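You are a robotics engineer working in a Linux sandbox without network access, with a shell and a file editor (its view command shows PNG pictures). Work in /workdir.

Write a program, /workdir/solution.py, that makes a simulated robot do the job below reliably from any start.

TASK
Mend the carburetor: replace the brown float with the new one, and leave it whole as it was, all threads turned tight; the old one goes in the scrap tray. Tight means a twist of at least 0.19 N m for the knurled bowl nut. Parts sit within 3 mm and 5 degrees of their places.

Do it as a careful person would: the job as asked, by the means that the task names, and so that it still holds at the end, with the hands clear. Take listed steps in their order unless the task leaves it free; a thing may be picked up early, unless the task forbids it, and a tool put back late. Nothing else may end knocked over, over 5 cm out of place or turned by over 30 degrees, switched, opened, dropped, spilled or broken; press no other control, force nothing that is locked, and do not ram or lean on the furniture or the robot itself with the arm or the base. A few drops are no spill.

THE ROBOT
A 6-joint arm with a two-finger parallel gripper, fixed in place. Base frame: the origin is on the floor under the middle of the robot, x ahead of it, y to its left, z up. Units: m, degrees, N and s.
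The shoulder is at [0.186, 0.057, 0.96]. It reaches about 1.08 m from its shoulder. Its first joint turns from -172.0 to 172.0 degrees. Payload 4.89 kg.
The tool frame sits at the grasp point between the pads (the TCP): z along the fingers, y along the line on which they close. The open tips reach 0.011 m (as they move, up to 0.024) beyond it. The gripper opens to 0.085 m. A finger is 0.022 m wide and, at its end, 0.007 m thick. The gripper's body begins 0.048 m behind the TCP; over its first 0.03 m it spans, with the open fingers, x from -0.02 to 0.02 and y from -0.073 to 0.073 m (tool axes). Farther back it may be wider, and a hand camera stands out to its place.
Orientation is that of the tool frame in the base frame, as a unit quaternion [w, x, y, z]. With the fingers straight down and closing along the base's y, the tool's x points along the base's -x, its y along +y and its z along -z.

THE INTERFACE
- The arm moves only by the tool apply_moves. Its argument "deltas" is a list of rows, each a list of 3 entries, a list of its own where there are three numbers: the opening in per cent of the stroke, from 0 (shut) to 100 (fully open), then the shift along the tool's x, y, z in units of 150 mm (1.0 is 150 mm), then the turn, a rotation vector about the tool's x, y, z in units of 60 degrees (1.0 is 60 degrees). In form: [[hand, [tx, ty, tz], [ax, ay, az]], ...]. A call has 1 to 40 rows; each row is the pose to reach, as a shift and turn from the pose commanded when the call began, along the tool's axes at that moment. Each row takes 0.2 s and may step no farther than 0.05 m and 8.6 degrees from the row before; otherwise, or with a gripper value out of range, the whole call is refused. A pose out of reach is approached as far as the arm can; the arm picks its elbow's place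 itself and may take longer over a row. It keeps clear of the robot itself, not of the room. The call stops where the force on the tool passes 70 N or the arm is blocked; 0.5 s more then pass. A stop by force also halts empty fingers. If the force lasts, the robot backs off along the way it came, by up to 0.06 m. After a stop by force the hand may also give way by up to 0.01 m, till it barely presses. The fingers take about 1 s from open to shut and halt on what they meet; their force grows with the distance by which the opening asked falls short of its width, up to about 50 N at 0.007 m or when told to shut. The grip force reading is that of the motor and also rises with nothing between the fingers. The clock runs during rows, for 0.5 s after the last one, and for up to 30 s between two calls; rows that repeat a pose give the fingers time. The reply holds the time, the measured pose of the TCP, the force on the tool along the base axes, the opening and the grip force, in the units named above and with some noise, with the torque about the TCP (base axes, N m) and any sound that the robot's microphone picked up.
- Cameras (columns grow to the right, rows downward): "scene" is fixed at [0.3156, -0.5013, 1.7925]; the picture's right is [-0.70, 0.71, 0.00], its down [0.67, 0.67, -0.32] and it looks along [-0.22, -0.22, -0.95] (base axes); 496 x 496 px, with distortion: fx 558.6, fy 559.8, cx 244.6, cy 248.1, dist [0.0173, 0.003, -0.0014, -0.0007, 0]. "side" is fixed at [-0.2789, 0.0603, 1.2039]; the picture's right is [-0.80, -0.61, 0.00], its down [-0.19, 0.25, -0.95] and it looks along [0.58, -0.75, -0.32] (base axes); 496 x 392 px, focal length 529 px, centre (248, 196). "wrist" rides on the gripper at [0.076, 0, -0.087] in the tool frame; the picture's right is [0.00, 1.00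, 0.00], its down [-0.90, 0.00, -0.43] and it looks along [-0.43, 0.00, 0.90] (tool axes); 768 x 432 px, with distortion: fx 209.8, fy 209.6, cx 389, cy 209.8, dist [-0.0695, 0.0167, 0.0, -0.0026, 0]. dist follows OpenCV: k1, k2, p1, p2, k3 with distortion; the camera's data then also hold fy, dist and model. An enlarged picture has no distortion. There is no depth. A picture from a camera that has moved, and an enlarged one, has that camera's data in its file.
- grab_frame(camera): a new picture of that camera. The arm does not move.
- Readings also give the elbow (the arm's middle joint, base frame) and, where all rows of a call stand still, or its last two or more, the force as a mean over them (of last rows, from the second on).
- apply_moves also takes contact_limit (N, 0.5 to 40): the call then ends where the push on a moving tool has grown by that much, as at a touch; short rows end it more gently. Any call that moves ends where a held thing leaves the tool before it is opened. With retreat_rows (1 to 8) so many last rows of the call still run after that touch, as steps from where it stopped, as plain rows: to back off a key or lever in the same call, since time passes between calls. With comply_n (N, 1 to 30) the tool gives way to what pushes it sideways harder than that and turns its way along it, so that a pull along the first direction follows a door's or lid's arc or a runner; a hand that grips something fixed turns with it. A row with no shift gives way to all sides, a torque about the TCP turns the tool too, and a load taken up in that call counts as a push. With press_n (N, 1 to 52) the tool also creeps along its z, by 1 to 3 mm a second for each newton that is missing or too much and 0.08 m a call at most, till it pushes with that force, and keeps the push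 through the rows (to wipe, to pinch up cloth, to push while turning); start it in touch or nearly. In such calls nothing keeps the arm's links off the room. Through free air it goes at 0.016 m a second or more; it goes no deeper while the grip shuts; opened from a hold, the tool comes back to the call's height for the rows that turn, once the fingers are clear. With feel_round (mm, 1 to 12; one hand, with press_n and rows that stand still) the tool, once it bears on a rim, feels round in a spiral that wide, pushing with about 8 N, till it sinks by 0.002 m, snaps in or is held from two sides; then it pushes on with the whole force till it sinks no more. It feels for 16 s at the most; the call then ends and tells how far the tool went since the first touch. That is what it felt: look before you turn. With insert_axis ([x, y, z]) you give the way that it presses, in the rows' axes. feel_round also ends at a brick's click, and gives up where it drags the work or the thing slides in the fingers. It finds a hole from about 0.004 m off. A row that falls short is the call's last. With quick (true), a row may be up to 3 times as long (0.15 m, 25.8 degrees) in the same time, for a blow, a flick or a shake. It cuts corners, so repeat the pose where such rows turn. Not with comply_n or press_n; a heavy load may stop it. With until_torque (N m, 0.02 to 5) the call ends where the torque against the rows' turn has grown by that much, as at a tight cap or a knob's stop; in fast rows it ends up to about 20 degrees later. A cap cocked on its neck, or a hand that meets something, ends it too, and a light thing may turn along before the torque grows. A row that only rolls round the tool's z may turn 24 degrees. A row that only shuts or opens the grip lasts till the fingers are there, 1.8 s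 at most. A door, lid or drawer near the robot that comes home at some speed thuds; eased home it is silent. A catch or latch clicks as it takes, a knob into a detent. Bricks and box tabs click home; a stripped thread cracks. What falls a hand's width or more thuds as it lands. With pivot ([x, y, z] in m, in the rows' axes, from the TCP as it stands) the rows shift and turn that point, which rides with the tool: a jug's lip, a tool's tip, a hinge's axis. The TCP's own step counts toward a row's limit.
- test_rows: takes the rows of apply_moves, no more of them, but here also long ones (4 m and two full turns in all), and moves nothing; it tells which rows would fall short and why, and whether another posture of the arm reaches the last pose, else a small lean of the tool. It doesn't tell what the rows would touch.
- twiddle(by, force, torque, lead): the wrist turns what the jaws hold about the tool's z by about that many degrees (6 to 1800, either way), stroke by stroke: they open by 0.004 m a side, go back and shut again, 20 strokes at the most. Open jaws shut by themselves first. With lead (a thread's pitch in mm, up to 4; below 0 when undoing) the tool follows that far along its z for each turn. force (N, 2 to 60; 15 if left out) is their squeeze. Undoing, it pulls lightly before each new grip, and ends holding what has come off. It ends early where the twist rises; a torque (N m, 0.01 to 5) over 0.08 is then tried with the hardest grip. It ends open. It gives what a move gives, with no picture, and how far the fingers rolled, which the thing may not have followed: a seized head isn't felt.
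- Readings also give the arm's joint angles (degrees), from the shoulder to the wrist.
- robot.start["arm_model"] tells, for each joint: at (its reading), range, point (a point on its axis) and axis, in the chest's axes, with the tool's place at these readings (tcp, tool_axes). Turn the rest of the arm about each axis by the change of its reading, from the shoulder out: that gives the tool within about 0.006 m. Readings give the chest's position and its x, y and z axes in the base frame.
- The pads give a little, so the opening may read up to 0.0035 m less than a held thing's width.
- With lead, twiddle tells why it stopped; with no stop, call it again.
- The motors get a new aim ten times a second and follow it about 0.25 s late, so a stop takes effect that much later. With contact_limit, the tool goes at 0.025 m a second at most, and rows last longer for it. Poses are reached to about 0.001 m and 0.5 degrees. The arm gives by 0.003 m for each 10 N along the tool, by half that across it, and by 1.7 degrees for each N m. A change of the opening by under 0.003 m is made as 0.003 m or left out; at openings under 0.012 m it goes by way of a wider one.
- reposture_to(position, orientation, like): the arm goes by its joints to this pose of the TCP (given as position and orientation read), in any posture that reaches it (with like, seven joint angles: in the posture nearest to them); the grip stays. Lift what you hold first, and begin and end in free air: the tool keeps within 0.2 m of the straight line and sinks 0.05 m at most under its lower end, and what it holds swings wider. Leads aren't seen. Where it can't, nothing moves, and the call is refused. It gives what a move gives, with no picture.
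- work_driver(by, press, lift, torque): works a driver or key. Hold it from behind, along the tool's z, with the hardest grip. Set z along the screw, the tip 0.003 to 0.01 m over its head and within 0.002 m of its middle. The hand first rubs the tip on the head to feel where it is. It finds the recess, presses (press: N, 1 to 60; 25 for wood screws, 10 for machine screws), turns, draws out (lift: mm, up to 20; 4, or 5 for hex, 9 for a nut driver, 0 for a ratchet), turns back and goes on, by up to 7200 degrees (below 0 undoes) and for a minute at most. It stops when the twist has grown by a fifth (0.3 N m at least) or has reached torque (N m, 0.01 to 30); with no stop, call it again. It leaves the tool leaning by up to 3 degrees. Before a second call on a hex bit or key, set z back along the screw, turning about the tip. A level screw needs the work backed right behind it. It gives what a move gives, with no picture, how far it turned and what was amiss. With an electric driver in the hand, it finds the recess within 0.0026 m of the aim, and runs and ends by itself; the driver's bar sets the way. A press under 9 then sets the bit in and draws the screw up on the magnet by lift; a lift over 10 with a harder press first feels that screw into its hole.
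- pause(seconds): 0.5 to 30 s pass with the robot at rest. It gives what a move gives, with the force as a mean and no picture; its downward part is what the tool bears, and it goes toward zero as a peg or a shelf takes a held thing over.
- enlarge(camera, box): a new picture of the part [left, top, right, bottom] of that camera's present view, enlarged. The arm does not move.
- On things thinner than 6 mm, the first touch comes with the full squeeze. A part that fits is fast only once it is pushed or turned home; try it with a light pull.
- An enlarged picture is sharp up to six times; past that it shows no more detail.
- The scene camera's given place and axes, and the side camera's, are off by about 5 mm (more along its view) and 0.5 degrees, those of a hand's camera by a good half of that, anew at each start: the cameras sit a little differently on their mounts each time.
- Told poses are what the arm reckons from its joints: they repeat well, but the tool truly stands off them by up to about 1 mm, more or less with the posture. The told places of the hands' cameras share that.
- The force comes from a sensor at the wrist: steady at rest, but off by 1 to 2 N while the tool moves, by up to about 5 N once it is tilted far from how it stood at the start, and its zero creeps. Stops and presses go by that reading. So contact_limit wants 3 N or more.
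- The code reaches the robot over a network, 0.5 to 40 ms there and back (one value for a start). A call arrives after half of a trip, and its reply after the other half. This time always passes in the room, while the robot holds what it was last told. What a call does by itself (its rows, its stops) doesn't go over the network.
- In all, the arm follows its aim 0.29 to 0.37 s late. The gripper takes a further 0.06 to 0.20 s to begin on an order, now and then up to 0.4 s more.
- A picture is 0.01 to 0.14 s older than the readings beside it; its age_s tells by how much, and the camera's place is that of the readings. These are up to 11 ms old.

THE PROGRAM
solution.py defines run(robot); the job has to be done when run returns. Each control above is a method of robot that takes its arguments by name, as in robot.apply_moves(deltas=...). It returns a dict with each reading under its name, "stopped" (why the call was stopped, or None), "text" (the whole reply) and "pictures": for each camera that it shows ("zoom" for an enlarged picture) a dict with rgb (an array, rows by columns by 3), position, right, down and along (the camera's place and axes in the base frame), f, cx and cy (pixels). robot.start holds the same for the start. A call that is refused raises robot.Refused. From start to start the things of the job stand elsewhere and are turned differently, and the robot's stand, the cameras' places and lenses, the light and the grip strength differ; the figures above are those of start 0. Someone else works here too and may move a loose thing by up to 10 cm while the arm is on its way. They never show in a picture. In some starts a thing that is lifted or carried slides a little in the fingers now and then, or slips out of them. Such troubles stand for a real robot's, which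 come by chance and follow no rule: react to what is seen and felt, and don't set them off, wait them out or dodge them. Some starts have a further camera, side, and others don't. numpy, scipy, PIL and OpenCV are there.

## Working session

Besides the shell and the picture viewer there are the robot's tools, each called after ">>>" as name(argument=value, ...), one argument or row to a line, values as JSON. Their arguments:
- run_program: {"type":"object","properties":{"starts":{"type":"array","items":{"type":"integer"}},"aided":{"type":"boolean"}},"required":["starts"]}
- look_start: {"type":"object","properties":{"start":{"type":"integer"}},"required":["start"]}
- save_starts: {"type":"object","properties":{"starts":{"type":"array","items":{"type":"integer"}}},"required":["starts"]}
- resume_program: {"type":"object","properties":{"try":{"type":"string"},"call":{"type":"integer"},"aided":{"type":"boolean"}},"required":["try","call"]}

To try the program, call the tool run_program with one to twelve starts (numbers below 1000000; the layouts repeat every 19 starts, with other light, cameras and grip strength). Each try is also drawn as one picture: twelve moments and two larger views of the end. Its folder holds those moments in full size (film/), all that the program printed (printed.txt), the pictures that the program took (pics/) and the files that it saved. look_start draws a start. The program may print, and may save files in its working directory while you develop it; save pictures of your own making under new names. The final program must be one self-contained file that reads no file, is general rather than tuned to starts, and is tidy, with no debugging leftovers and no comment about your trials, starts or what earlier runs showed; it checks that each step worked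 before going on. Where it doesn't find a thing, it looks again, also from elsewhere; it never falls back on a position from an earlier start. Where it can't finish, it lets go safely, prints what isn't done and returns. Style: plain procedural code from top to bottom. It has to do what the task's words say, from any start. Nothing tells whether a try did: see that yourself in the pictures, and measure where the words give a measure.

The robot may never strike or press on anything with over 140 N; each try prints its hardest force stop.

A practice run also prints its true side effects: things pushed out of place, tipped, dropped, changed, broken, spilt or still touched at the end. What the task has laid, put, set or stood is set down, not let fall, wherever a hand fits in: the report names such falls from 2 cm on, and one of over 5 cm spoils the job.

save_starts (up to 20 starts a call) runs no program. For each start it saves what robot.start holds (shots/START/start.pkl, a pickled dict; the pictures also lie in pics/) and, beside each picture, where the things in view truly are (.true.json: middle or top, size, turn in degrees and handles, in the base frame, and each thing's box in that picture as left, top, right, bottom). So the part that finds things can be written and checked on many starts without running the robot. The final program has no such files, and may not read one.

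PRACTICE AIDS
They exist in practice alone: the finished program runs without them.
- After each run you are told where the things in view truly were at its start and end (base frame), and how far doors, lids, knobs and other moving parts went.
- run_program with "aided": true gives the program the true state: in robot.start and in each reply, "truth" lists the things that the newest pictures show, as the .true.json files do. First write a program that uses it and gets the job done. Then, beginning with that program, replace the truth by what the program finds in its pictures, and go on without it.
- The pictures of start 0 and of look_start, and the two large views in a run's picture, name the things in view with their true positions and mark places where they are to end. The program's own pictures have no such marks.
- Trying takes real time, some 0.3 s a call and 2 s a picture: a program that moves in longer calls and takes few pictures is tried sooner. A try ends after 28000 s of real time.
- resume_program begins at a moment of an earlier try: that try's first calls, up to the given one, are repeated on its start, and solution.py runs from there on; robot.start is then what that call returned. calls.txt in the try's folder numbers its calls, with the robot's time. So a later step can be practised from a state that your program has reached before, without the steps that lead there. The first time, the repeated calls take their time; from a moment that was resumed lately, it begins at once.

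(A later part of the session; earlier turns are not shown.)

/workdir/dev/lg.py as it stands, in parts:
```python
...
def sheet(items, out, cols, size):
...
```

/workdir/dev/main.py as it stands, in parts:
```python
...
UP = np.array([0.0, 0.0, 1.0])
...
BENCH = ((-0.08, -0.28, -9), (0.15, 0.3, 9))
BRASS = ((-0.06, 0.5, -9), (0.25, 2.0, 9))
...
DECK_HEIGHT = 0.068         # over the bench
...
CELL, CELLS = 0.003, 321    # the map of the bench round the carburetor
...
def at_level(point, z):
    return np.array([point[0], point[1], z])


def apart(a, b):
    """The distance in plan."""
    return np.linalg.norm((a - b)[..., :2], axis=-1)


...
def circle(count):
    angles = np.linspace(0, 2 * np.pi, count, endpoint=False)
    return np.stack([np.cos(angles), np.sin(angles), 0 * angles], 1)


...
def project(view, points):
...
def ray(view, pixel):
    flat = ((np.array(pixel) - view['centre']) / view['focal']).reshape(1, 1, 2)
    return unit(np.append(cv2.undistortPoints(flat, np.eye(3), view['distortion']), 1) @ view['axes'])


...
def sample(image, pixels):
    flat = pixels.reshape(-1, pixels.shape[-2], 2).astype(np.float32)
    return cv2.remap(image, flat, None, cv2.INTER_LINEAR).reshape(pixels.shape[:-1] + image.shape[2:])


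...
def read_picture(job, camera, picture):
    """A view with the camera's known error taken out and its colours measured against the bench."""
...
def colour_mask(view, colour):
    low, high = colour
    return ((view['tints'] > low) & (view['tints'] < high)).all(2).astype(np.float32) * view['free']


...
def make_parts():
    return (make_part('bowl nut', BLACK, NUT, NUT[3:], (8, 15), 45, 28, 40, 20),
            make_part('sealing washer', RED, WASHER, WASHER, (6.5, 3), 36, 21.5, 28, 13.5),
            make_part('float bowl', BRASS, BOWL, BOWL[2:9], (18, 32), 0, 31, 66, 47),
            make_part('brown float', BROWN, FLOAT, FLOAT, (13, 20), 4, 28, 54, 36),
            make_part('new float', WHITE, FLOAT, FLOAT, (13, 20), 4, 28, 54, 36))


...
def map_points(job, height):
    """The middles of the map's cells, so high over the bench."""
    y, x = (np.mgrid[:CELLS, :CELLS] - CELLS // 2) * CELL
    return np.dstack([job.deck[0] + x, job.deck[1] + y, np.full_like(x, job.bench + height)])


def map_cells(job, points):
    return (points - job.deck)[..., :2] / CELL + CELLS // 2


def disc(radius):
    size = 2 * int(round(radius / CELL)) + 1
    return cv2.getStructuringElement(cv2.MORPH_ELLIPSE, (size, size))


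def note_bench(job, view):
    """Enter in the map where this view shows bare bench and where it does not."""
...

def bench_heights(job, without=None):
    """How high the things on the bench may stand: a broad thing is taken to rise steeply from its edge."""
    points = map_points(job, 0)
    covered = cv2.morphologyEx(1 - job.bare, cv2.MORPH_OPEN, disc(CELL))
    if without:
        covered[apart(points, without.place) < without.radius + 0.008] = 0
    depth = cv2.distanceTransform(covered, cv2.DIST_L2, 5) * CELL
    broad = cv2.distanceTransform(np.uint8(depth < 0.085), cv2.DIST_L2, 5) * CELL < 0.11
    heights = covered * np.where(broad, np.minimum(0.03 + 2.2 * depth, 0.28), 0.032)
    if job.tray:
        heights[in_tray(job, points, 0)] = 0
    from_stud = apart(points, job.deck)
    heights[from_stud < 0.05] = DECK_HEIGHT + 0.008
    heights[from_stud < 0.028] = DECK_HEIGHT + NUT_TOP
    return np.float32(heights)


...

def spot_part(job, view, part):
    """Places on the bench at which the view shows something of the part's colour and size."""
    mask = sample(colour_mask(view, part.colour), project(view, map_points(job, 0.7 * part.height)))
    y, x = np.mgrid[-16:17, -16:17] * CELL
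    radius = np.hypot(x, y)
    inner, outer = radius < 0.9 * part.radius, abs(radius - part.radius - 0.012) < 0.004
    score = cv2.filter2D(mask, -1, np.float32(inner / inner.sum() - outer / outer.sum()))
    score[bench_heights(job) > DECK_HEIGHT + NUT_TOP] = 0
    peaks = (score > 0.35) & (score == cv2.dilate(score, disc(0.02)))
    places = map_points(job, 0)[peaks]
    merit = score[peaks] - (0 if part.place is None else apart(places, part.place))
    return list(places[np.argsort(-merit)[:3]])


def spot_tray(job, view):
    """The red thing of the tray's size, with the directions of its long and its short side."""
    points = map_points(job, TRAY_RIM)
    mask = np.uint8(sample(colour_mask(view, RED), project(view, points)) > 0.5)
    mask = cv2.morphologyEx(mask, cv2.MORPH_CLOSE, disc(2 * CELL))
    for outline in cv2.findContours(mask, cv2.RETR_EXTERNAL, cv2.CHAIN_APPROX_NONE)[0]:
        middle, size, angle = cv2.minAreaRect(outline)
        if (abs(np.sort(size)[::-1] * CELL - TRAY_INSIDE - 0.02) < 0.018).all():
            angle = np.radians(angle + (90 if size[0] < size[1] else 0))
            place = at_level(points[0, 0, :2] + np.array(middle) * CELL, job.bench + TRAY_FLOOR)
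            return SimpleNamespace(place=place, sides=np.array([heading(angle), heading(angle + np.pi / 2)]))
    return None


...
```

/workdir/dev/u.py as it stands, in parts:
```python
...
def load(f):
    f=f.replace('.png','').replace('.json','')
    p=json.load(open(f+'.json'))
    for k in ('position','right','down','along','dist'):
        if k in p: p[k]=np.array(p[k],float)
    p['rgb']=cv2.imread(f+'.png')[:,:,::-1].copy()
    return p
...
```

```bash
    """Measure how the held part lies in the fingers now; tell whether it is still there."""
    held = job.held
    if not held:
        return False
    part, foot = held.part, job.place + job.axes @ held.seen
    if job.gap < part.squeeze + 0.0015:
        lose(job)
        return False
    view = look_closely(job, 'wrist', foot + UP * part.height / 2, part.radius + part.height / 4 + 0.008)
    found = fit(part.shape, view, foot, 0.007, 0.008, job.axes @ held.axis)
    slide = found.foot - foot
    if found.quality > 0.4 and np.linalg.norm(np.cross(slide, unit(foot - view['origin']))) > 0.5 * MM:
        held.offset, held.seen = held.offset + slide @ job.axes, held.seen + slide @ job.axes
    return True


# ---------------------------------------------------------------- setting a part down

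def carry(job, foot, gap):
    """Bring the held part, upright, over a place; returns the tool's axes, or None where that failed."""
    if not job.held:
        return None
    lean = np.degrees(np.arctan2(-job.held.axis[0], -job.held.axis[2]))
    axes = hover(job, foot, job.held.offset, gap, [lean])
    return axes if check_hold(job) else None


def set_down(job, foot, axes, gap, tolerance):
    """Lower the held part onto a place, and let go if it has come to rest at that height; tell if so."""
    held = job.held
    place = foot - axes @ held.offset
    move(job, at_level(place, job.aim_place[2]), axes)
    if not job.held or lower(job, place - UP * 0.005) or not job.held or job.place[2] > place[2] + tolerance:
        return False
    held.part.place, job.held = foot, None
    move(job, opening=gap)
    return True


def parking_places(job):
    """Bare places on the bench, the roomiest and handiest first."""
    points = map_points(job, 0)
    room = cv2.distanceTransform(np.uint8(bench_heights(job) == 0) & cv2.dilate(job.bare, disc(CELL)), cv2.DIST_L2, 5)
    merit = np.minimum(room * CELL, 0.065) - 0.1 * abs(apart(points, job.deck) - 0.14)
    merit[apart(points, SWING_AXIS) > apart(job.deck, SWING_AXIS) - 0.02] -= 0.03
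    for _ in range(12):
        place = points[np.unravel_index(merit.argmax(), merit.shape)]
        yield place
        merit[apart(points, place) < 0.05] = -1


def park(job):
    """Set the held part on a bare place of the bench; tell whether that worked."""
    part = job.held.part
    for place in parking_places(job):
        axes = carry(job, place, part.opening)
        if not job.held:
            return False
        if axes is not None:
            note_bench(job, look(job, 'wrist'))
            round_place = apart(map_points(job, 0), place)
            if job.bare[round_place < 0.04].mean() > 0.97 and set_down(job, place, axes, part.opening, 0.005):
                job.bare[round_place < part.radius] = 0
                return True
    return False


def find_tray(job):
    for view in search_views(job, job.tray.place if job.tray else job.deck):
        job.tray = spot_tray(job, view) or job.tray
        if job.tray:
            before = job.tray.place - 0.07 * heading(bearing(job.tray.place))
            travel(job, at_level(before, job.deck[2] + TRAVEL_HEIGHT + 0.02), tool_axes(before))
            view = look(job, 'wrist')
            note_bench(job, view)
            job.tray = spot_tray(job, view)
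            if job.tray:
                return
    raise Stuck('the scrap tray was not found')


def scrap(job):
    """Set the held part in the scrap tray; tell whether that worked."""
    gap = 2 * job.held.part.radius + 0.007
    for _ in range(4):
        find_tray(job)
        axes = carry(job, job.tray.place, gap)
        if axes is not None and set_down(job, job.tray.place, axes, gap, 0.005):
            return True
        if not job.held:
            break
    return False


def thread_on(job):
    """Lower the held part over the stud onto its seat, feeling for the way in; tell whether that worked."""
    part, nudge = job.held.part, np.zeros(3)
    seat = job.deck + UP * part.seat
    axes = carry(job, seat, part.opening)
    for attempt in range(12 * (axes is not None)):
        free_force = job.force
        if set_down(job, seat + nudge, axes, part.opening, 0.003):
            part.place = seat
            return True
        push = at_level(job.force - free_force, 0)
        if np.linalg.norm(push) > 1.2 and np.linalg.norm(nudge) < 0.002:
            nudge = nudge + 0.7 * MM * unit(push)
        else:
            nudge = (0.9 + 0.1 * attempt) * MM * heading(2.4 * attempt)
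        move(job, job.aim_place + UP * 0.004)
        if not check_hold(job):
            break
    return False


# ---------------------------------------------------------------- the steps of the job

def is_parked(job, part):
    return not on_stud(job, part.place) and part.place[2] < job.bench + 0.02


def is_scrapped(job, part):
    find_tray(job)
    return in_tray(job, part.place, 0.015) and part.place[2] < job.bench + TRAY_FLOOR + 0.003


def is_seated(job, part):
    return on_stud(job, part.place) and part.place[2] < job.deck[2] + part.seat + 0.0025


def transfer(job, part, put, is_there):
    """Take a part and put it somewhere, until a look shows that it has been set down there."""
    was_put = False
    for _ in range(10):
        find(job, part)
        if (was_put or put is park) and is_there(job, part):
            return
        was_put = take(job, part) and put(job)
        if job.held and not park(job) and job.held:
            raise Stuck(f'there is no room to set the {part.name} down')
    raise Stuck(f'the {part.name} did not get to its place')


def fingers_round_nut(job):
    move(job, at_level(job.deck, job.aim_place[2]), tool_axes(job.deck), job.nut.opening)
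    if not measure(job, job.nut, job.nut.place, 0.005) or not on_stud(job, job.nut.place):
        raise Stuck('the bowl nut is not on the stud')
    move(job, job.nut.place + UP * job.nut.hold, touch=6)


def screw_on(job):
    """Run the nut down its thread until it bears on the washer."""
    fingers_round_nut(job)
    for _ in range(14):
        resisted = 'rose' in twiddle(job, by=540, lead=1, force=20, torque=0.25)
        job.nut.place = at_level(job.deck, job.place[2] - job.nut.hold)
        fingers_round_nut(job)
        if resisted and job.nut.place[2] < job.deck[2] + NUT_HOME + 0.002:
            return
        if resisted:
            twiddle(job, by=-270, lead=-1, force=30, torque=1)
            fingers_round_nut(job)
    raise Stuck('the bowl nut does not run down its thread')


def tighten(job):
    """Turn the nut on in small steps with the hardest grip until the wrist feels the twist aimed at."""
    greatest = 0.0
    for _ in range(3):
        move(job, axes=tool_axes(job.deck, 30))
        untwisted = np.mean([job.robot.pause(seconds=0.5)['moment'][2] for _ in range(4)])
        move(job, opening=0)
        for _ in range(25):
            move(job, axes=turn(-UP * np.radians(2)) @ job.aim_axes)
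            greatest = max(greatest, job.twist - untwisted)
            if greatest > AIMED_TWIST:
                break
        move(job, opening=job.nut.opening)
        if greatest > AIMED_TWIST:
            return
    if greatest < TIGHT + 0.03:
        raise Stuck(f'the bowl nut took a twist of only {greatest:.2f} N m')


def withdraw(job):
    """Set down what is still held, and take the open hand away from the work."""
    if job.held and not park(job) and job.held:
        lower(job, at_level(job.aim_place, job.bench))
    move(job, opening=max(job.opening, job.gap + 0.008) if job.gap < 0.07 else STROKE)
    job.held = None
    if job.deck is not None:
        next(wrist_views(job, job.deck), None)


def begin(robot):
    job = SimpleNamespace(robot=robot, held=None, deck=None, bench=None, tray=None, bench_tint={},
                          mount_error=np.zeros(6), bare=np.zeros((CELLS, CELLS), np.uint8),
                          carburetor=make_carburetor(), opening=STROKE)
    note(job, robot.start)
    job.aim_place, job.aim_axes = job.place, job.axes
    job.lenses = {camera: make_view(robot.start['pictures'][camera]) for camera in ('scene', 'wrist')}
    wrist = job.lenses['wrist']
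    wrist.update(origin=(wrist['origin'] - job.place) @ job.axes, axes=wrist['axes'] @ job.axes)
    return job


def run(robot):
    job = begin(robot)
    nut, washer, bowl, old_float, new_float = make_parts()
    job.nut = nut
    left = ['open the carburetor', 'scrap the brown float', 'fit the new float', 'close the carburetor',
            'tighten the bowl nut']
    try:
        first = survey(job)
        job.tray = spot_tray(job, first)
        new_float.place = next(iter(spot_part(job, first, new_float)), None)
        for part in (nut, washer, bowl, old_float):
            part.place = job.deck + UP * (NUT_HOME if part is nut else part.seat)

        for part in (nut, washer, bowl):
            transfer(job, part, park, is_parked)
        left.pop(0)
        transfer(job, old_float, scrap, is_scrapped)
        left.pop(0)
        transfer(job, new_float, thread_on, is_seated)
        left.pop(0)
        for part in (bowl, washer, nut):
            transfer(job, part, thread_on, is_seated)
        screw_on(job)
        left.pop(0)
        tighten(job)
        print('The carburetor is mended.')
    except (Stuck, robot.Refused) as trouble:
        print(f'Stopped: {trouble}. Not done: {", ".join(left)}.')
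    withdraw(job)
EOF
python -c "import ast;ast.parse(open('dev/main.py').read())"; wc dev/main.py; grep -h "would fall\|all rows\|reach" runs/00[2-9]*/printed.txt | grep -v "^move" | cut -c1-200 | head -5
```

```text
  998  5702 45238 dev/main.py
{'stopped': None, 'text': 'would fall short: row 2 (row 2: joint 3 at its end (1 is at the shoulder); short by 0.35 m and 0.0 degrees; no clear posture reaches the last pose from here)', 'would fall s
```

```bash
cd /workdir && cat > dev/off1.py <<'EOF'
import sys, json, time; sys.path.insert(0,'dev')
import main as M
from main import *
from lg import log, pic, sheet
import pickle
np.set_printoptions(precision=4, suppress=True, linewidth=200)
class R: pass
def truths(i):
    t={}
    for cam in ('scene','wrist','side'):
        try:
            for x in json.load(open(f'shots/{i}/pics/000_{cam}.true.json'))['things']: t.setdefault(x['name'],x)
        except FileNotFoundError: pass
    return t
def mk(i):
    r=R(); r.start=pickle.load(open(f'shots/{i}/start.pkl','rb'))
    job=begin(r); job.parts=make_parts(); job.nut=job.parts[0]
    return job
if __name__=='__main__':
  items=[]
  for i in range(19):
    job=mk(i); t=truths(i); C=np.array((t.get('knurled bowl nut') or t['float bowl'])['centre'])
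    view=read_picture(job,'scene',job.robot.start['pictures']['scene'])
    bench, guesses = colour_mask(view, BENCH), []
    brass = cv2.morphologyEx(np.uint8(colour_mask(view, BRASS)), cv2.MORPH_OPEN, np.ones((2, 2), np.uint8))
    for outline in cv2.findContours(brass, cv2.RETR_EXTERNAL, cv2.CHAIN_APPROX_NONE)[0]:
        middle, radius = cv2.minEnclosingCircle(outline)
        if radius > 6:
            bench_round = sample(bench, middle + 2.8 * radius * circle(48)[:, :2]).mean()
            guesses.append((bench_round, view['origin'] + ray(view, middle) * view['focal'][0] * 0.027 / radius))
    guesses.sort(key=lambda g:-g[0])
    job.deck=at_level(C,0.808); job.bench=0.74
    note_bench(job,view)
    job.tray=spot_tray(job,view)
    T=t['scrap tray']; Tc=np.array(T.get('top') or T['centre'])
    g=spot_part(job,view,job.parts[4]); F=np.array(t['new float']['centre'])
    print(i,[(round(float(a),2),((b-at_level(C,0.83))*1000).round().tolist()) for a,b in guesses[:2]],len(guesses),'tray',job.tray and (((job.tray.place-Tc)[:2]*1000).round(), round((np.degrees(np.arctan2(*job.tray.sides[0][1::-1]))-T['yaw']+90)%180-90)),'float',[((x-F)[:2]*1000).round().tolist() for x in g], [len(spot_part(job,view,p)) for p in job.parts[:4]])
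    h=bench_heights(job)
    im=cv2.applyColorMap(np.uint8(np.sqrt(h/0.28)*255),cv2.COLORMAP_JET)[:,:,::-1]//2+sample(view['rgb'],project(view,map_points(job,0)))//2
    for p in list(parking_places(job))[:4]: cv2.circle(im,tuple(map_cells(job,p).astype(int)),4,(255,255,255),1)
    items.append((im,str(i)))
  sheet(items,'/tmp/m1.png',5,380)
EOF
python dev/off1.py
```

```text
0 [(0.71, [9.0, 14.0, 19.0]), (0.27, [43.0, -188.0, 12.0])] 5 tray (array([-1.,  8.]), 1) float [[-2.0, 5.0], [-305.0, -607.0], [181.0, -361.0]] [3, 3, 2, 1]
1 [(0.77, [-17.0, -0.0, 22.0]), (0.25, [167.0, -176.0, 33.0])] 4 tray (array([-8.,  2.]), 0) float [[-7.0, 5.0], [74.0, 53.0], [119.0, -202.0]] [3, 3, 2, 1]
2 [(0.97, [-15.0, 13.0, 24.0]), (0.26, [149.0, -133.0, 35.0])] 4 tray (array([-4., 10.]), 0) float [[-4.0, 12.0], [-1.0, 12.0], [398.0, 24.0]] [3, 3, 2, 2]
3 [(0.85, [-3.0, 4.0, 20.0]), (0.25, [264.0, -9.0, 38.0])] 4 tray (array([ 1., -1.]), 0) float [[6.0, -0.0], [9.0, -0.0], [372.0, 372.0]] [3, 3, 1, 1]
4 [(0.8, [-18.0, 10.0, 47.0]), (0.26, [116.0, -36.0, 21.0])] 5 tray (array([-3.,  1.]), 0) float [[1.0, 2.0], [-2.0, 2.0], [496.0, -412.0]] [3, 3, 2, 2]
5 [(0.96, [-16.0, -6.0, 41.0]), (0.31, [198.0, -150.0, 77.0])] 5 tray (array([ 3., -2.]), 0) float [[6.0, -3.0], [3.0, -0.0], [6.0, -0.0]] [3, 3, 2, 3]
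6 [(0.93, [-2.0, 19.0, 29.0]), (0.76, [690.0, 18.0, 7.0])] 7 tray (array([1., 9.]), 0) float [[7.0, 8.0], [19.0, -226.0], [346.0, -448.0]] [3, 3, 2, 0]
7 [(0.82, [-7.0, 3.0, 12.0]), (0.14, [-201.0, -164.0, 89.0])] 3 tray (array([-9., -4.]), -1) float [[-8.0, -3.0], [-8.0, 0.0], [-5.0, -3.0]] [3, 3, 2, 3]
8 [(0.86, [-17.0, -7.0, 24.0]), (0.25, [248.0, -148.0, 50.0])] 4 tray (array([-9., -5.]), 0) float [[-8.0, -2.0], [-11.0, -2.0], [-8.0, -5.0]] [3, 3, 2, 1]
9 [(0.95, [-16.0, 6.0, 42.0]), (0.38, [-10.0, 722.0, -23.0])] 6 tray (array([-1.,  9.]), 0) float [[1.0, 10.0], [4.0, 10.0], [1.0, 7.0]] [3, 3, 2, 0]
10 [(0.85, [0.0, 20.0, -6.0]), (0.27, [160.0, -128.0, 28.0])] 4 tray (array([ 2., 19.]), 0) float [[4.0, 18.0], [1.0, 18.0], [655.0, 135.0]] [3, 3, 2, 3]
11 [(0.94, [-2.0, -8.0, 19.0]), (0.71, [18.0, 797.0, -94.0])] 6 tray (array([ 3., -0.]), 0) float [[1.0, 3.0], [4.0, 6.0], [208.0, -333.0]] [3, 3, 2, 0]
12 [(0.82, [-15.0, 3.0, 24.0]), (0.38, [150.0, -135.0, 38.0])] 5 tray (array([-1., -4.]), 0) float [[-1.0, -8.0], [-1.0, -5.0], [-4.0, -8.0]] [3, 3, 2, 1]
13 [(0.8, [-20.0, 7.0, 24.0]), (0.37, [159.0, -191.0, 64.0])] 4 tray (array([-10.,  -0.]), 0) float [[-7.0, -2.0], [-4.0, -2.0], [-7.0, 1.0]] [3, 3, 1, 2]
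14 [(0.96, [-1.0, 1.0, 13.0]), (0.5, [-169.0, 340.0, 366.0])] 4 tray (array([-2., -4.]), 0) float [[1.0, -8.0], [-89.0, -89.0], [-335.0, -113.0]] [3, 3, 1, 2]
15 [(0.95, [-31.0, -2.0, 48.0]), (0.3, [212.0, -182.0, 64.0])] 4 tray (array([-7.,  2.]), 0) float [[-2.0, 3.0], [-5.0, 3.0], [607.0, -324.0]] [3, 3, 2, 3]
16 [(0.95, [-2.0, -6.0, 5.0]), (0.25, [185.0, -171.0, 74.0])] 4 tray (array([ 2., -5.]), 0) float [[4.0, -2.0], [589.0, 202.0], [589.0, 298.0]] [3, 3, 2, 3]
17 [(0.98, [4.0, -8.0, 18.0]), (0.33, [194.0, -148.0, 88.0])] 5 tray (array([ 9., -8.]), 0) float [[10.0, -5.0], [-299.0, 31.0], [220.0, -134.0]] [3, 3, 2, 1]
18 [(1.0, [5.0, -3.0, -23.0]), (0.48, [-425.0, -479.0, -426.0])] 6 tray (array([ 8., -7.]), -1) float [[5.0, -8.0], [269.0, -185.0], [269.0, -29.0]] [3, 3, 2, 2]
```

View /tmp/m1.png

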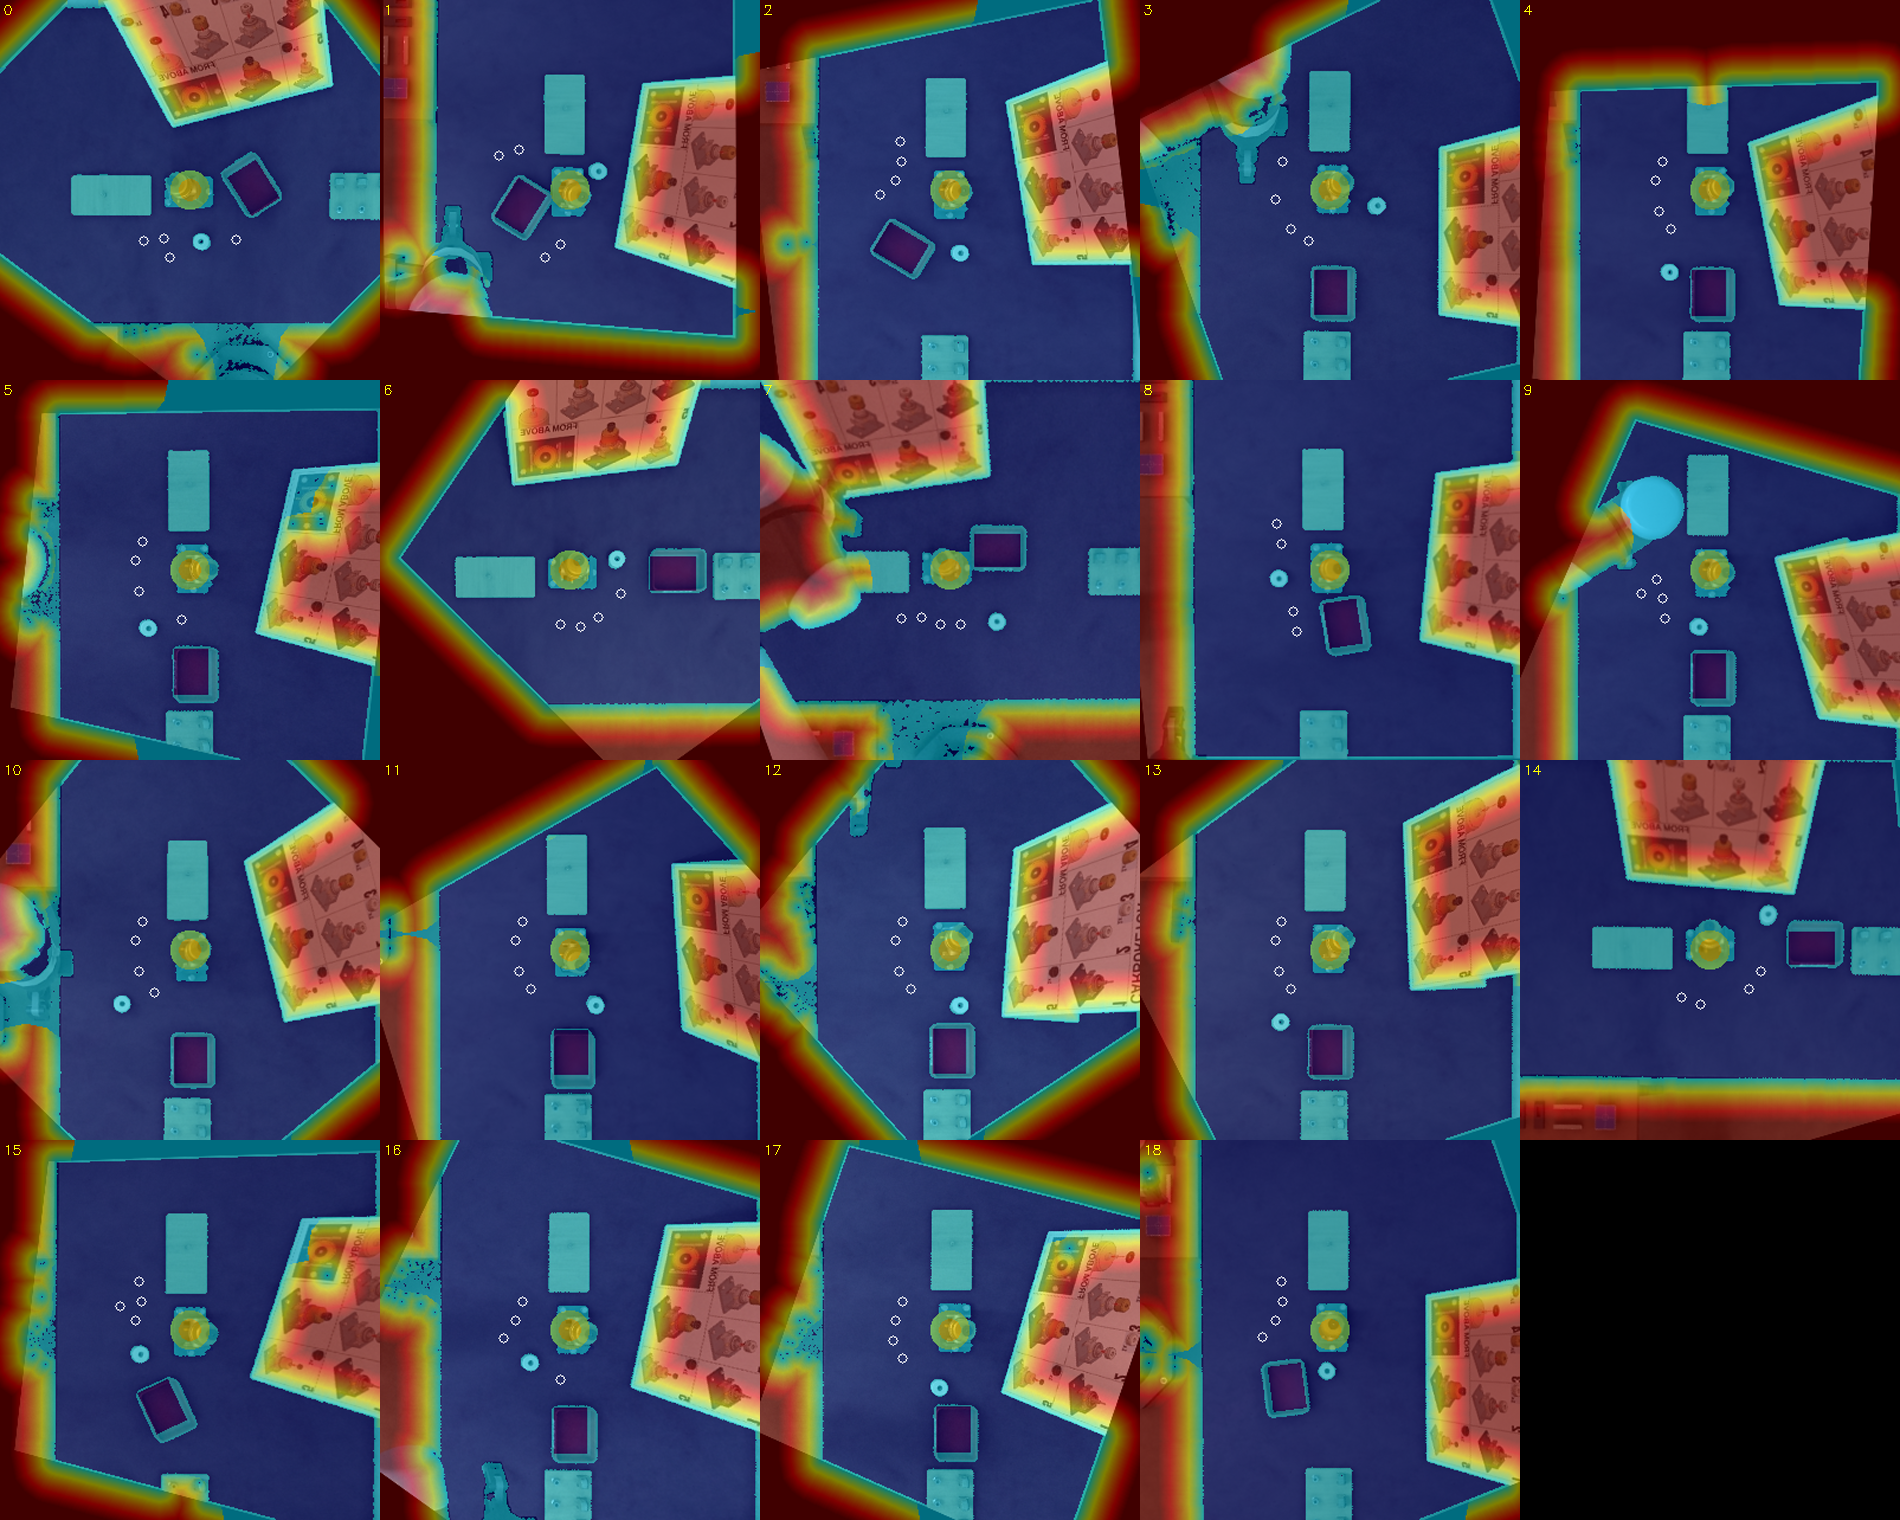

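```bash
cd /workdir && python - <<'E'
s=open('dev/main.py').read()
old=s[s.index("def bench_heights"):s.index("    if without:")]
new='''def bench_heights(job, without=None):
    """How high the things on the bench may stand: a broad thing is taken to rise steeply from its edge."""
    points = map_points(job, 0)
    _, patches, sizes, _ = cv2.connectedComponentsWithStats(job.bare, connectivity=4)
    bare = (patches > 0) & (sizes[patches, cv2.CC_STAT_AREA] * CELL ** 2 > 0.005)
    covered = cv2.morphologyEx(np.uint8(~bare), cv2.MORPH_OPEN, disc(CELL))
'''
s=s.replace(old,new)
old=s[s.index("def spot_part"):s.index("def spot_tray")]
new='''def best_places(job, merit, least, spacing):
    """The places on the bench with the highest merit, each some way from those before it."""
    points, merit = map_points(job, 0), merit.copy()
    while merit.max() > least:
        place = points[np.unravel_index(merit.argmax(), merit.shape)]
        yield place
        merit[apart(points, place) < spacing] = least


def spot_part(job, view, part):
    """Up to three places at which the view shows something of the part's colour and size."""
    points = map_points(job, 0.7 * part.height)
    tinted, bench = (sample(colour_mask(view, colour), project(view, points)) for colour in (part.colour, BENCH))
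    radius = np.hypot(*np.mgrid[-16:17, -16:17]) * CELL
    inside, around = (np.float32(ring / ring.sum())
                      for ring in (radius < part.radius, abs(radius - part.radius - 0.012) < 0.004))
    likeness = cv2.filter2D(tinted, -1, inside - around)
    merit = likeness + 0.5 * cv2.filter2D(bench, -1, around)
    if part.place is not None:
        merit = merit - apart(points, part.place)
    merit[(likeness < 0.3) | (bench_heights(job) > DECK_HEIGHT + 0.02)] = 0
    return list(itertools.islice(best_places(job, merit, 0.3, 0.025), 3))


'''
s=s.replace(old,new)
old=s[s.index("    for _ in range(12):\n        place = points["):s.index("def park(")]
s=s.replace(old,"    return itertools.islice(best_places(job, merit, 0.02, 0.05), 12)\n\n\n")
open('dev/main.py','w').write(s)
E
python dev/off1.py | sed 's/.*tray/tray/' | cut -c1-150
cat > dev/wrap.py <<'EOF'


# ================================================================ practice logging
import pickle, time as _time, traceback, builtins
np.set_printoptions(precision=4, suppress=True, linewidth=200)
LOG, OUT, TRUE, KEY = [], [], {}, []
NAMES = {'bowl nut': 'knurled bowl nut', 'sealing washer': 'red sealing washer'}
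CTX = {'job': None, 'n': 0, 'clock': 0, 'stack': []}
def say(*a):
    OUT.append(f"[{CTX['n']} {CTX['clock']}] " + '  ' * len(CTX['stack']) + ' '.join(str(x) for x in a))
def key(*a):
    say('KEY', *a); KEY.append(f"{CTX['n']}: " + ' '.join(str(x) for x in a))
def print(*a):
    key(*a)
class Spy:
    def __init__(self, robot):
        self.r = robot; self.start = robot.start; self.Refused = robot.Refused
        self.keep(robot.start)
    def keep(self, r):
        for t in r.get('truth') or []:
            if 'centre' in t: TRUE[t['name']] = dict(t, n=CTX['n'])
    def __getattr__(self, name):
        def call(**kw):
            r = getattr(self.r, name)(**kw)
            CTX['n'] += 1; CTX['clock'] = r.get('clock', CTX['clock']); self.keep(r)
            job = CTX['job']
            if name in ('grab_frame', 'enlarge'):
                pic = list(r['pictures'].values())[0]
                LOG.append(dict(tag=f"{CTX['n']} " + '/'.join(CTX['stack'][-2:]), cam=kw['camera'], meta={k: v for k, v in pic.items() if k != 'rgb'}, p=job.place.copy(), R=job.axes.copy(), gap=job.gap, truth=r.get('truth'), err=job.mount_error.copy(), png=cv2.imencode('.png', pic['rgb'][:, :, ::-1])[1].tobytes()))
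                say(name, kw['camera'], 'pic', len(LOG) - 1)
            elif name == 'test_rows':
                CTX['tests'] = CTX.get('tests', 0) + 1
                say(name, r['text'][:150])
            else:
                skip = ('chest', 'elbow', 'joints allow', 'clock', 'orientation', 'joint angles')
                say(name, {k: v for k, v in kw.items() if k != 'deltas'}, len(kw.get('deltas', [])), '; '.join(l[:150] for l in r['text'].split('\n') if not l.startswith(skip)))
                for l in r['text'].split('\n'):
                    if 'out of reach' in l or 'blocked' in l or 'hear' in l or 'sound' in l or 'passed' in l: key(name, l[:110])
            return r
        return call
def true_foot(part):
    t = TRUE.get(NAMES.get(part.name, part.name))
    return t and (np.array(t['centre']) - UP * part.height / 2, t['tilt'], t['n'])
def mm(v): return (np.array(v) * 1000).round(1).tolist()
def traced(name, after=None):
    f = globals()[name]
    def g(*a, **k):
        label = name + ''.join(' ' + x.name for x in a if hasattr(x, 'name'))
        say('>', label); CTX['stack'].append(label)
        try: r = f(*a, **k)
        finally: CTX['stack'].pop()
        say('<', label, r if isinstance(r, (bool, np.bool_)) else '', after(r, *a) if after else '')
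        return r
    globals()[name] = g
def _measure(r, job, part, guess, *a):
    t = true_foot(part)
    s = f"guess {mm(guess)} true {t and (mm(t[0]), t[1], t[2] == CTX['n'])}"
    if r is None:
        key('measure none', part.name, '/'.join(CTX['stack'][-1:]), 'q %.2f' % CTX['q'], s)
        return s
    if t and t[2] == CTX['n'] and np.linalg.norm(part.place - t[0]) > 0.003: key('measure off', part.name, mm(part.place - t[0]), 'q %.2f' % r.quality)
    return s + f" q {r.quality:.2f} place {mm(part.place)} free-place {mm(r.foot - part.place)} ERR {t and mm(part.place - t[0])}"
def _hold(r, job):
    if not job.held: return ''
    t = true_foot(job.held.part)
    if t and t[1] > 2 and t[1] < 178: key('held tilt', job.held.part.name, t[1])
    return f"{job.held.part.name} q {CTX['q']:.2f} offset {mm(job.held.offset)} HELDERR {t and (mm(job.place + job.axes @ job.held.offset - t[0]), t[1])}"
def _deck(r, job, *a):
    t = TRUE.get('knurled bowl nut') or TRUE.get('float bowl')
    return f"deck {job.deck is not None and mm(job.deck)} DECKERR {t and job.deck is not None and mm(job.deck - at_level(t['centre'], 0.808))} mount {mm(job.mount_error)}"
def _tray(r, job):
    t = TRUE.get('scrap tray')
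    return f"TRAYERR {t and mm(job.tray.place - t['centre'])[:2]}"
def _down(r, job, foot, *a):
    if not r: key('not down', job.held and job.held.part.name, 'high', job.held and mm(job.place + job.axes @ job.held.offset - foot), job.force)
    return ''
def _take(r, job, part):
    if not r: key('not taken', part.name, job.gap)
    return _hold(r, job)
_fit = fit
def fit(*a, **k):
    r = _fit(*a, **k); CTX['q'] = r.quality
    say('fit q %.2f' % r.quality, mm(r.foot))
    return r
_begin = begin
def begin(robot):
    CTX['job'] = _begin(robot)
    return CTX['job']
for _n, _f in dict(measure=_measure, check_hold=_hold, take=_take, find_carburetor=_deck, approach_carburetor=_deck, calibrate=_deck, find_tray=_tray, set_down=_down,
                   transfer=None, find=None, park=None, scrap=None, thread_on=None, screw_on=None, tighten=None, withdraw=None, unscrew=None).items():
    traced(_n, _f)
_run = run
def run(robot):
    t0 = _time.time()
    try:
        _run(Spy(robot))
    except Exception:
        key(traceback.format_exc()[-900:])
    finally:
        pickle.dump(LOG, open('log.pkl', 'wb')); open('out.txt', 'w').write('\n'.join(OUT) + '\n')
        builtins.print('\n'.join(k[:260] if 'Trace' not in k and 'File' not in k else k for k in KEY[-12:]))
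        builtins.print('calls', CTX['n'], 'tests', CTX.get('tests'), 'pics', len(LOG), 'clock', CTX['clock'], 'real', round(_time.time() - t0), 'nut yaw', TRUE.get('knurled bowl nut', {}).get('yaw'))
EOF
cat dev/main.py dev/wrap.py > solution.py
```

```text
tray (array([-1.,  8.]), 1) float [[-2.0, 5.0], [-302.0, -607.0], [-68.0, -298.0]] [3, 3, 1, 2]
tray (array([-8.,  2.]), 0) float [[-7.0, 5.0], [119.0, -199.0], [56.0, 185.0]] [3, 3, 1, 3]
tray (array([-4., 10.]), 0) float [[-4.0, 12.0], [398.0, 24.0], [128.0, -357.0]] [3, 3, 2, 3]
tray (array([ 1., -1.]), 0) float [[6.0, -0.0], [372.0, 369.0], [177.0, -132.0]] [3, 3, 1, 1]
tray (array([-3.,  1.]), 0) float [[1.0, 2.0], [496.0, -412.0], [214.0, -310.0]] [3, 3, 1, 2]
tray (array([ 3., -2.]), 0) float [[3.0, -3.0], [294.0, -3.0], [381.0, -381.0]] [3, 3, 1, 3]
tray (array([1., 9.]), 0) float [[4.0, 11.0], [-239.0, -193.0], [187.0, -397.0]] [2, 3, 1, 0]
tray (array([-9., -4.]), -1) float [[-8.0, -3.0], [133.0, -615.0], [295.0, -615.0]] [3, 3, 1, 3]
tray (array([-9., -5.]), 0) float [[-11.0, -5.0], [601.0, 418.0], [397.0, -254.0]] [3, 3, 0, 3]
tray (array([-1.,  9.]), 0) float [[1.0, 10.0], [211.0, -155.0], [277.0, 100.0]] [3, 3, 1, 0]
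tray (array([ 2., 19.]), 0) float [[1.0, 18.0], [655.0, 132.0], [325.0, -330.0]] [3, 3, 1, 3]
tray (array([ 3., -0.]), 0) float [[4.0, 6.0], [211.0, -330.0], [382.0, 117.0]] [2, 3, 1, 0]
tray (array([-1., -4.]), 0) float [[-1.0, -5.0], [122.0, 4.0], [149.0, -392.0]] [3, 3, 1, 2]
tray (array([-10.,  -0.]), 0) float [[-7.0, -2.0], [314.0, -488.0], [602.0, 211.0]] [2, 3, 2, 2]
tray (array([-2., -4.]), 0) float [[1.0, -8.0], [-335.0, -113.0], [55.0, -80.0]] [3, 3, 1, 3]
tray (array([-7.,  2.]), 0) float [[-5.0, 3.0], [607.0, 234.0], [607.0, -396.0]] [3, 3, 1, 3]
tray (array([ 2., -5.]), 0) float [[4.0, -2.0], [589.0, 205.0], [589.0, 286.0]] [3, 3, 1, 3]
tray (array([ 9., -8.]), 0) float [[10.0, -5.0], [298.0, -383.0], [187.0, -2.0]] [2, 3, 1, 1]
tray (array([ 8., -7.]), -1) float [[5.0, -8.0], [269.0, -185.0], [494.0, -347.0]] [3, 3, 0, 3]
```

>>> run_program(
  starts=[3,0],
  aided=true,
)

```text
start 3: the program ran to its end; ended at 413 s after 190 calls; force stops 0; side effects: none; picture: runs/015_start3/film.png
truly, at the start (base frame, m): new float middle [0.883, -0.028, 0.75], turned -57.0 degrees; float bowl middle [0.775, -0.07, 0.826], turned -90.0 degrees; knurled bowl nut middle [0.775, -0.07, 0.854], turned -90.0 degrees; scrap tray top [0.775, 0.19, 0.744], turned -90.0 degrees; carburetor parts board middle [0.765, -0.265, 0.752], turned -90.0 degrees
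truly, at the end (base frame, m): new float middle [0.883, -0.028, 0.75], turned -57.0 degrees; float bowl middle [0.637, -0.046, 0.758], turned -89.0 degrees; red sealing washer middle [0.655, -0.142, 0.741], turned -98.0 degrees; knurled bowl nut middle [0.675, 0.029, 0.747], turned -79.0 degrees; brown float middle [0.747, 0.053, 0.75], turned -110.0 degrees; scrap tray top [0.775, 0.19, 0.744], turned -90.0 degrees; carburetor parts board middle [0.765, -0.265, 0.752], turned -90.0 degrees; scrap tray middle [0.775, 0.19, 0.755], turned -90.0 degrees
177: Stopped: the scrap tray was not found. Not done: scrap the brown float, fit the new float, close the carburetor, tighten the bowl nut.
calls 190 tests 34 pics 65 clock 413.0 real 443 nut yaw -79.0

start 0: the program ran to its end; ended at 444 s after 1270 calls; force stops 0; side effects: none; picture: runs/015_start0/film.png
truly, at the start (base frame, m): new float middle [0.015, -0.598, 0.75], turned 4.0 degrees; float bowl middle [-0.02, -0.725, 0.826], turned -180.0 degrees; knurled bowl nut middle [-0.02, -0.725, 0.854], turned -180.0 degrees; scrap tray top [0.142, -0.739, 0.744], turned 57.0 degrees
truly, at the end (base frame, m): new float middle [0.015, -0.598, 0.75], turned 4.0 degrees; float bowl middle [0.173, -0.602, 0.758], turned -163.0 degrees; red sealing washer middle [0.08, -0.542, 0.741], turned -171.0 degrees; knurled bowl nut middle [0.097, -0.609, 0.747], turned -142.0 degrees; brown float middle [0.129, -0.615, 0.75], turned 153.0 degrees; scrap tray top [0.142, -0.739, 0.744], turned 57.0 degrees; scrap tray middle [0.142, -0.739, 0.755], turned 57.0 degrees; carburetor parts board middle [-0.215, -0.715, 0.752], turned -180.0 degrees
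4: apply_moves out of reach, approached as far as the arm can: row 13 (row 13: the arm would meet the robot's body; short by 
784: Stopped: the scrap tray was not found. Not done: scrap the brown float, fit the new float, close the carburetor, tighten the bowl nut.
calls 1270 tests 1092 pics 90 clock 444.2 real 898 nut yaw -142.0
```

```bash
cd /workdir && grep -E "ERR|KEY" runs/015_start3/out.txt | cut -c1-230; grep -E "ERR|KEY" runs/015_start0/out.txt | cut -c1-200 | head -8; python dev/lg.py 4 480 'find_tray' 015_start3
```

```text
[2 0] < find_carburetor  deck [779.1, -70.7, 811.0] DECKERR [4.1, -0.7, 3.0] mount [0.0, 0.0, 0.0, 0.0, 0.0, 0.0]
[16 13.9] < approach_carburetor  deck [776.5, -70.1, 808.6] DECKERR [1.5, -0.1, 0.6] mount [0.0, 0.0, 0.0, 0.0, 0.0, 0.0]
[28 27.6] < calibrate  deck [775.0, -69.8, 808.6] DECKERR [-0.0, 0.2, 0.6] mount [0.2, -1.6, -5.0, 9.1, 1.4, 0.2]
[32 31.2]     < measure bowl nut  guess [775.0, -69.8, 847.6] true ([775.0, -70.0, 846.5], 0, True) q 0.90 place [775.0, -69.8, 847.8] free-place [0.1, -0.2, -0.2] ERR [-0.0, 0.2, 1.3]
[36 36.0]     < measure bowl nut  guess [775.0, -69.8, 847.8] true ([775.0, -70.0, 846.5], 0, True) q 0.97 place [775.0, -69.8, 847.6] free-place [-0.4, -0.2, 0.4] ERR [-0.0, 0.2, 1.1]
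[45 249.4]     < measure bowl nut  guess [775.0, -69.8, 863.1] true ([775.0, -70.0, 857.5], 0, True) q 0.89 place [775.0, -69.8, 858.1] free-place [0.3, -0.3, 0.6] ERR [-0.0, 0.2, 0.6]
[45 249.4]   < take bowl nut True bowl nut q 0.89 offset [-0.4, 0.1, 33.0] HELDERR ([-0.0, 0.2, 0.6], 0)
[49 255.0]     < check_hold True bowl nut q 0.98 offset [-0.4, 0.1, 33.0] HELDERR ([0.8, -0.4, 0.5], 0)
[60 270.1]     < measure bowl nut  guess [676.0, 29.2, 740.6] true ([675.0, 29.0, 739.5], 0, True) q 0.77 place [675.0, 29.3, 740.6] free-place [-0.5, -0.0, 1.5] ERR [-0.0, 0.3, 1.1]
[64 273.7]     < measure sealing washer  guess [775.0, -69.8, 844.6] true ([775.0, -70.0, 843.6], 0, True) q 0.75 place [775.0, -69.8, 844.4] free-place [-0.7, 0.0, 1.4] ERR [-0.0, 0.2, 0.7]
[68 279.1]     < measure sealing washer  guess [775.0, -69.8, 844.4] true ([775.0, -70.0, 843.6], 0, True) q 0.84 place [775.0, -69.8, 844.9] free-place [-0.2, 0.1, 0.3] ERR [-0.0, 0.2, 1.2]
[70 280.7]     < measure sealing washer  guess [775.0, -69.8, 844.9] true ([775.0, -70.0, 844.6], 0, True) q 0.83 place [775.0, -69.8, 844.8] free-place [0.3, 0.5, -0.3] ERR [-0.0, 0.2, 0.2]
[70 280.7]   < take sealing washer True sealing washer q 0.83 offset [0.0, 0.1, 21.2] HELDERR ([-0.0, 0.2, 0.2], 0)
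[74 284.9]     < check_hold True sealing washer q 0.82 offset [0.0, 0.1, 21.2] HELDERR ([0.1, 0.2, 0.9], 0)
[85 300.3]     < measure sealing washer  guess [655.0, -141.8, 740.6] true ([655.0, -142.0, 739.6], 0, True) q 0.82 place [654.9, -142.0, 740.6] free-place [-0.2, 0.1, 0.8] ERR [-0.1, -0.0, 1.0]
[89 303.9]     < measure float bowl  guess [775.0, -69.8, 808.6] true ([775.0, -70.0, 807.8], 0, True) q 0.82 place [775.0, -69.8, 808.3] free-place [-0.2, 0.4, 0.5] ERR [-0.0, 0.2, 0.5]
[94 311.1]     < measure float bowl  guess [775.0, -69.8, 808.3] true ([775.0, -70.0, 807.8], 0, True) q 0.88 place [775.0, -69.8, 808.3] free-place [-0.3, 0.5, 0.4] ERR [-0.0, 0.2, 0.5]
[96 313.4]     < measure float bowl  guess [775.0, -69.8, 808.3] true ([775.0, -70.0, 807.8], 0, True) q 0.91 place [775.0, -69.8, 808.4] free-place [-0.3, 0.3, 0.4] ERR [-0.0, 0.2, 0.6]
[96 313.4]   < take float bowl True float bowl q 0.91 offset [0.0, 0.1, 31.0] HELDERR ([-0.0, 0.2, 0.6], 0)
[100 317.7]     < check_hold True float bowl q 0.91 offset [-0.2, -0.4, 31.0] HELDERR ([0.4, -0.5, 0.3], 0)
[111 332.9]     < measure float bowl  guess [637.0, -45.8, 740.6] true ([637.0, -46.0, 739.8], 0, True) q 0.93 place [636.5, -45.1, 740.6] free-place [-0.0, 0.0, 0.0] ERR [-0.5, 0.9, 0.8]
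[115 336.5]     < measure brown float  guess [775.0, -69.8, 812.6] true ([775.0, -70.0, 811.9], 0, True) q 0.71 place [775.0, -69.8, 812.6] free-place [0.0, 0.0, -0.1] ERR [-0.0, 0.2, 0.7]
[120 343.6]     < measure brown float  guess [775.0, -69.8, 812.6] true ([775.0, -70.0, 811.9], 0, True) q 0.83 place [775.0, -69.8, 812.5] free-place [-0.2, -0.2, 0.2] ERR [-0.0, 0.2, 0.6]
[122 345.3]     < measure brown float  guess [775.0, -69.8, 812.5] true ([775.0, -70.0, 811.9], 0, True) q 0.82 place [775.0, -69.8, 812.6] free-place [-0.2, -0.1, 0.3] ERR [-0.0, 0.2, 0.7]
[122 345.3]   < take brown float True brown float q 0.82 offset [-0.3, 0.2, 28.4] HELDERR ([-0.0, 0.2, 0.7], 0)
[177 394.5] KEY Stopped: the scrap tray was not found. Not done: scrap the brown float, fit the new float, close the carburetor, tighten the bowl nut.
[180 397.0]     < check_hold True brown float q 0.95 offset [-0.3, 0.2, 28.4] HELDERR ([0.3, -0.2, 0.8], 0)
[2 0] < find_carburetor  deck [-22.8, -719.7, 803.3] DECKERR [-2.8, 5.3, -4.7] mount [0.0, 0.0, 0.0, 0.0, 0.0, 0.0]
[4 4.4]   KEY apply_moves out of reach, approached as far as the arm can: row 13 (row 13: the arm would meet the robot's body; short by 
[14 16.3] < approach_carburetor  deck [-23.3, -726.6, 808.4] DECKERR [-3.3, -1.6, 0.4] mount [0.0, 0.0, 0.0, 0.0, 0.0, 0.0]
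[26 30.3] < calibrate  deck [-20.5, -725.7, 808.4] DECKERR [-0.5, -0.7, 0.4] mount [2.1, -0.1, -0.4, -4.2, -4.1, -1.8]
[30 34.2]     < measure bowl nut  guess [-20.5, -725.7, 847.4] true ([-20.0, -725.0, 846.5], 0, True) q 0.89 place [-20.5, -725.7, 847.7] free-place [-0.1, -0.3, -0.5] ERR [-0.5, -0.7, 1.2]
[34 39.1]     < measure bowl nut  guess [-20.5, -725.7, 847.7] true ([-20.0, -725.0, 846.5], 0, True) q 0.97 place [-20.5, -725.7, 847.9] free-place [0.1, -0.4, -0.5] ERR [-0.5, -0.7, 1.4]
[41 250.5]     < measure bowl nut  guess [-20.5, -725.7, 861.7] true ([-20.0, -725.0, 857.5], 0, True) q 0.99 place [-20.5, -725.7, 857.9] free-place [0.3, 0.1, 0.2] ERR [-0.5, -0.7, 0.4]
[41 250.5]   < take bowl nut True bowl nut q 0.99 offset [-0.3, 0.1, 31.7] HELDERR ([-0.5, -0.7, 0.4], 0)
24
```

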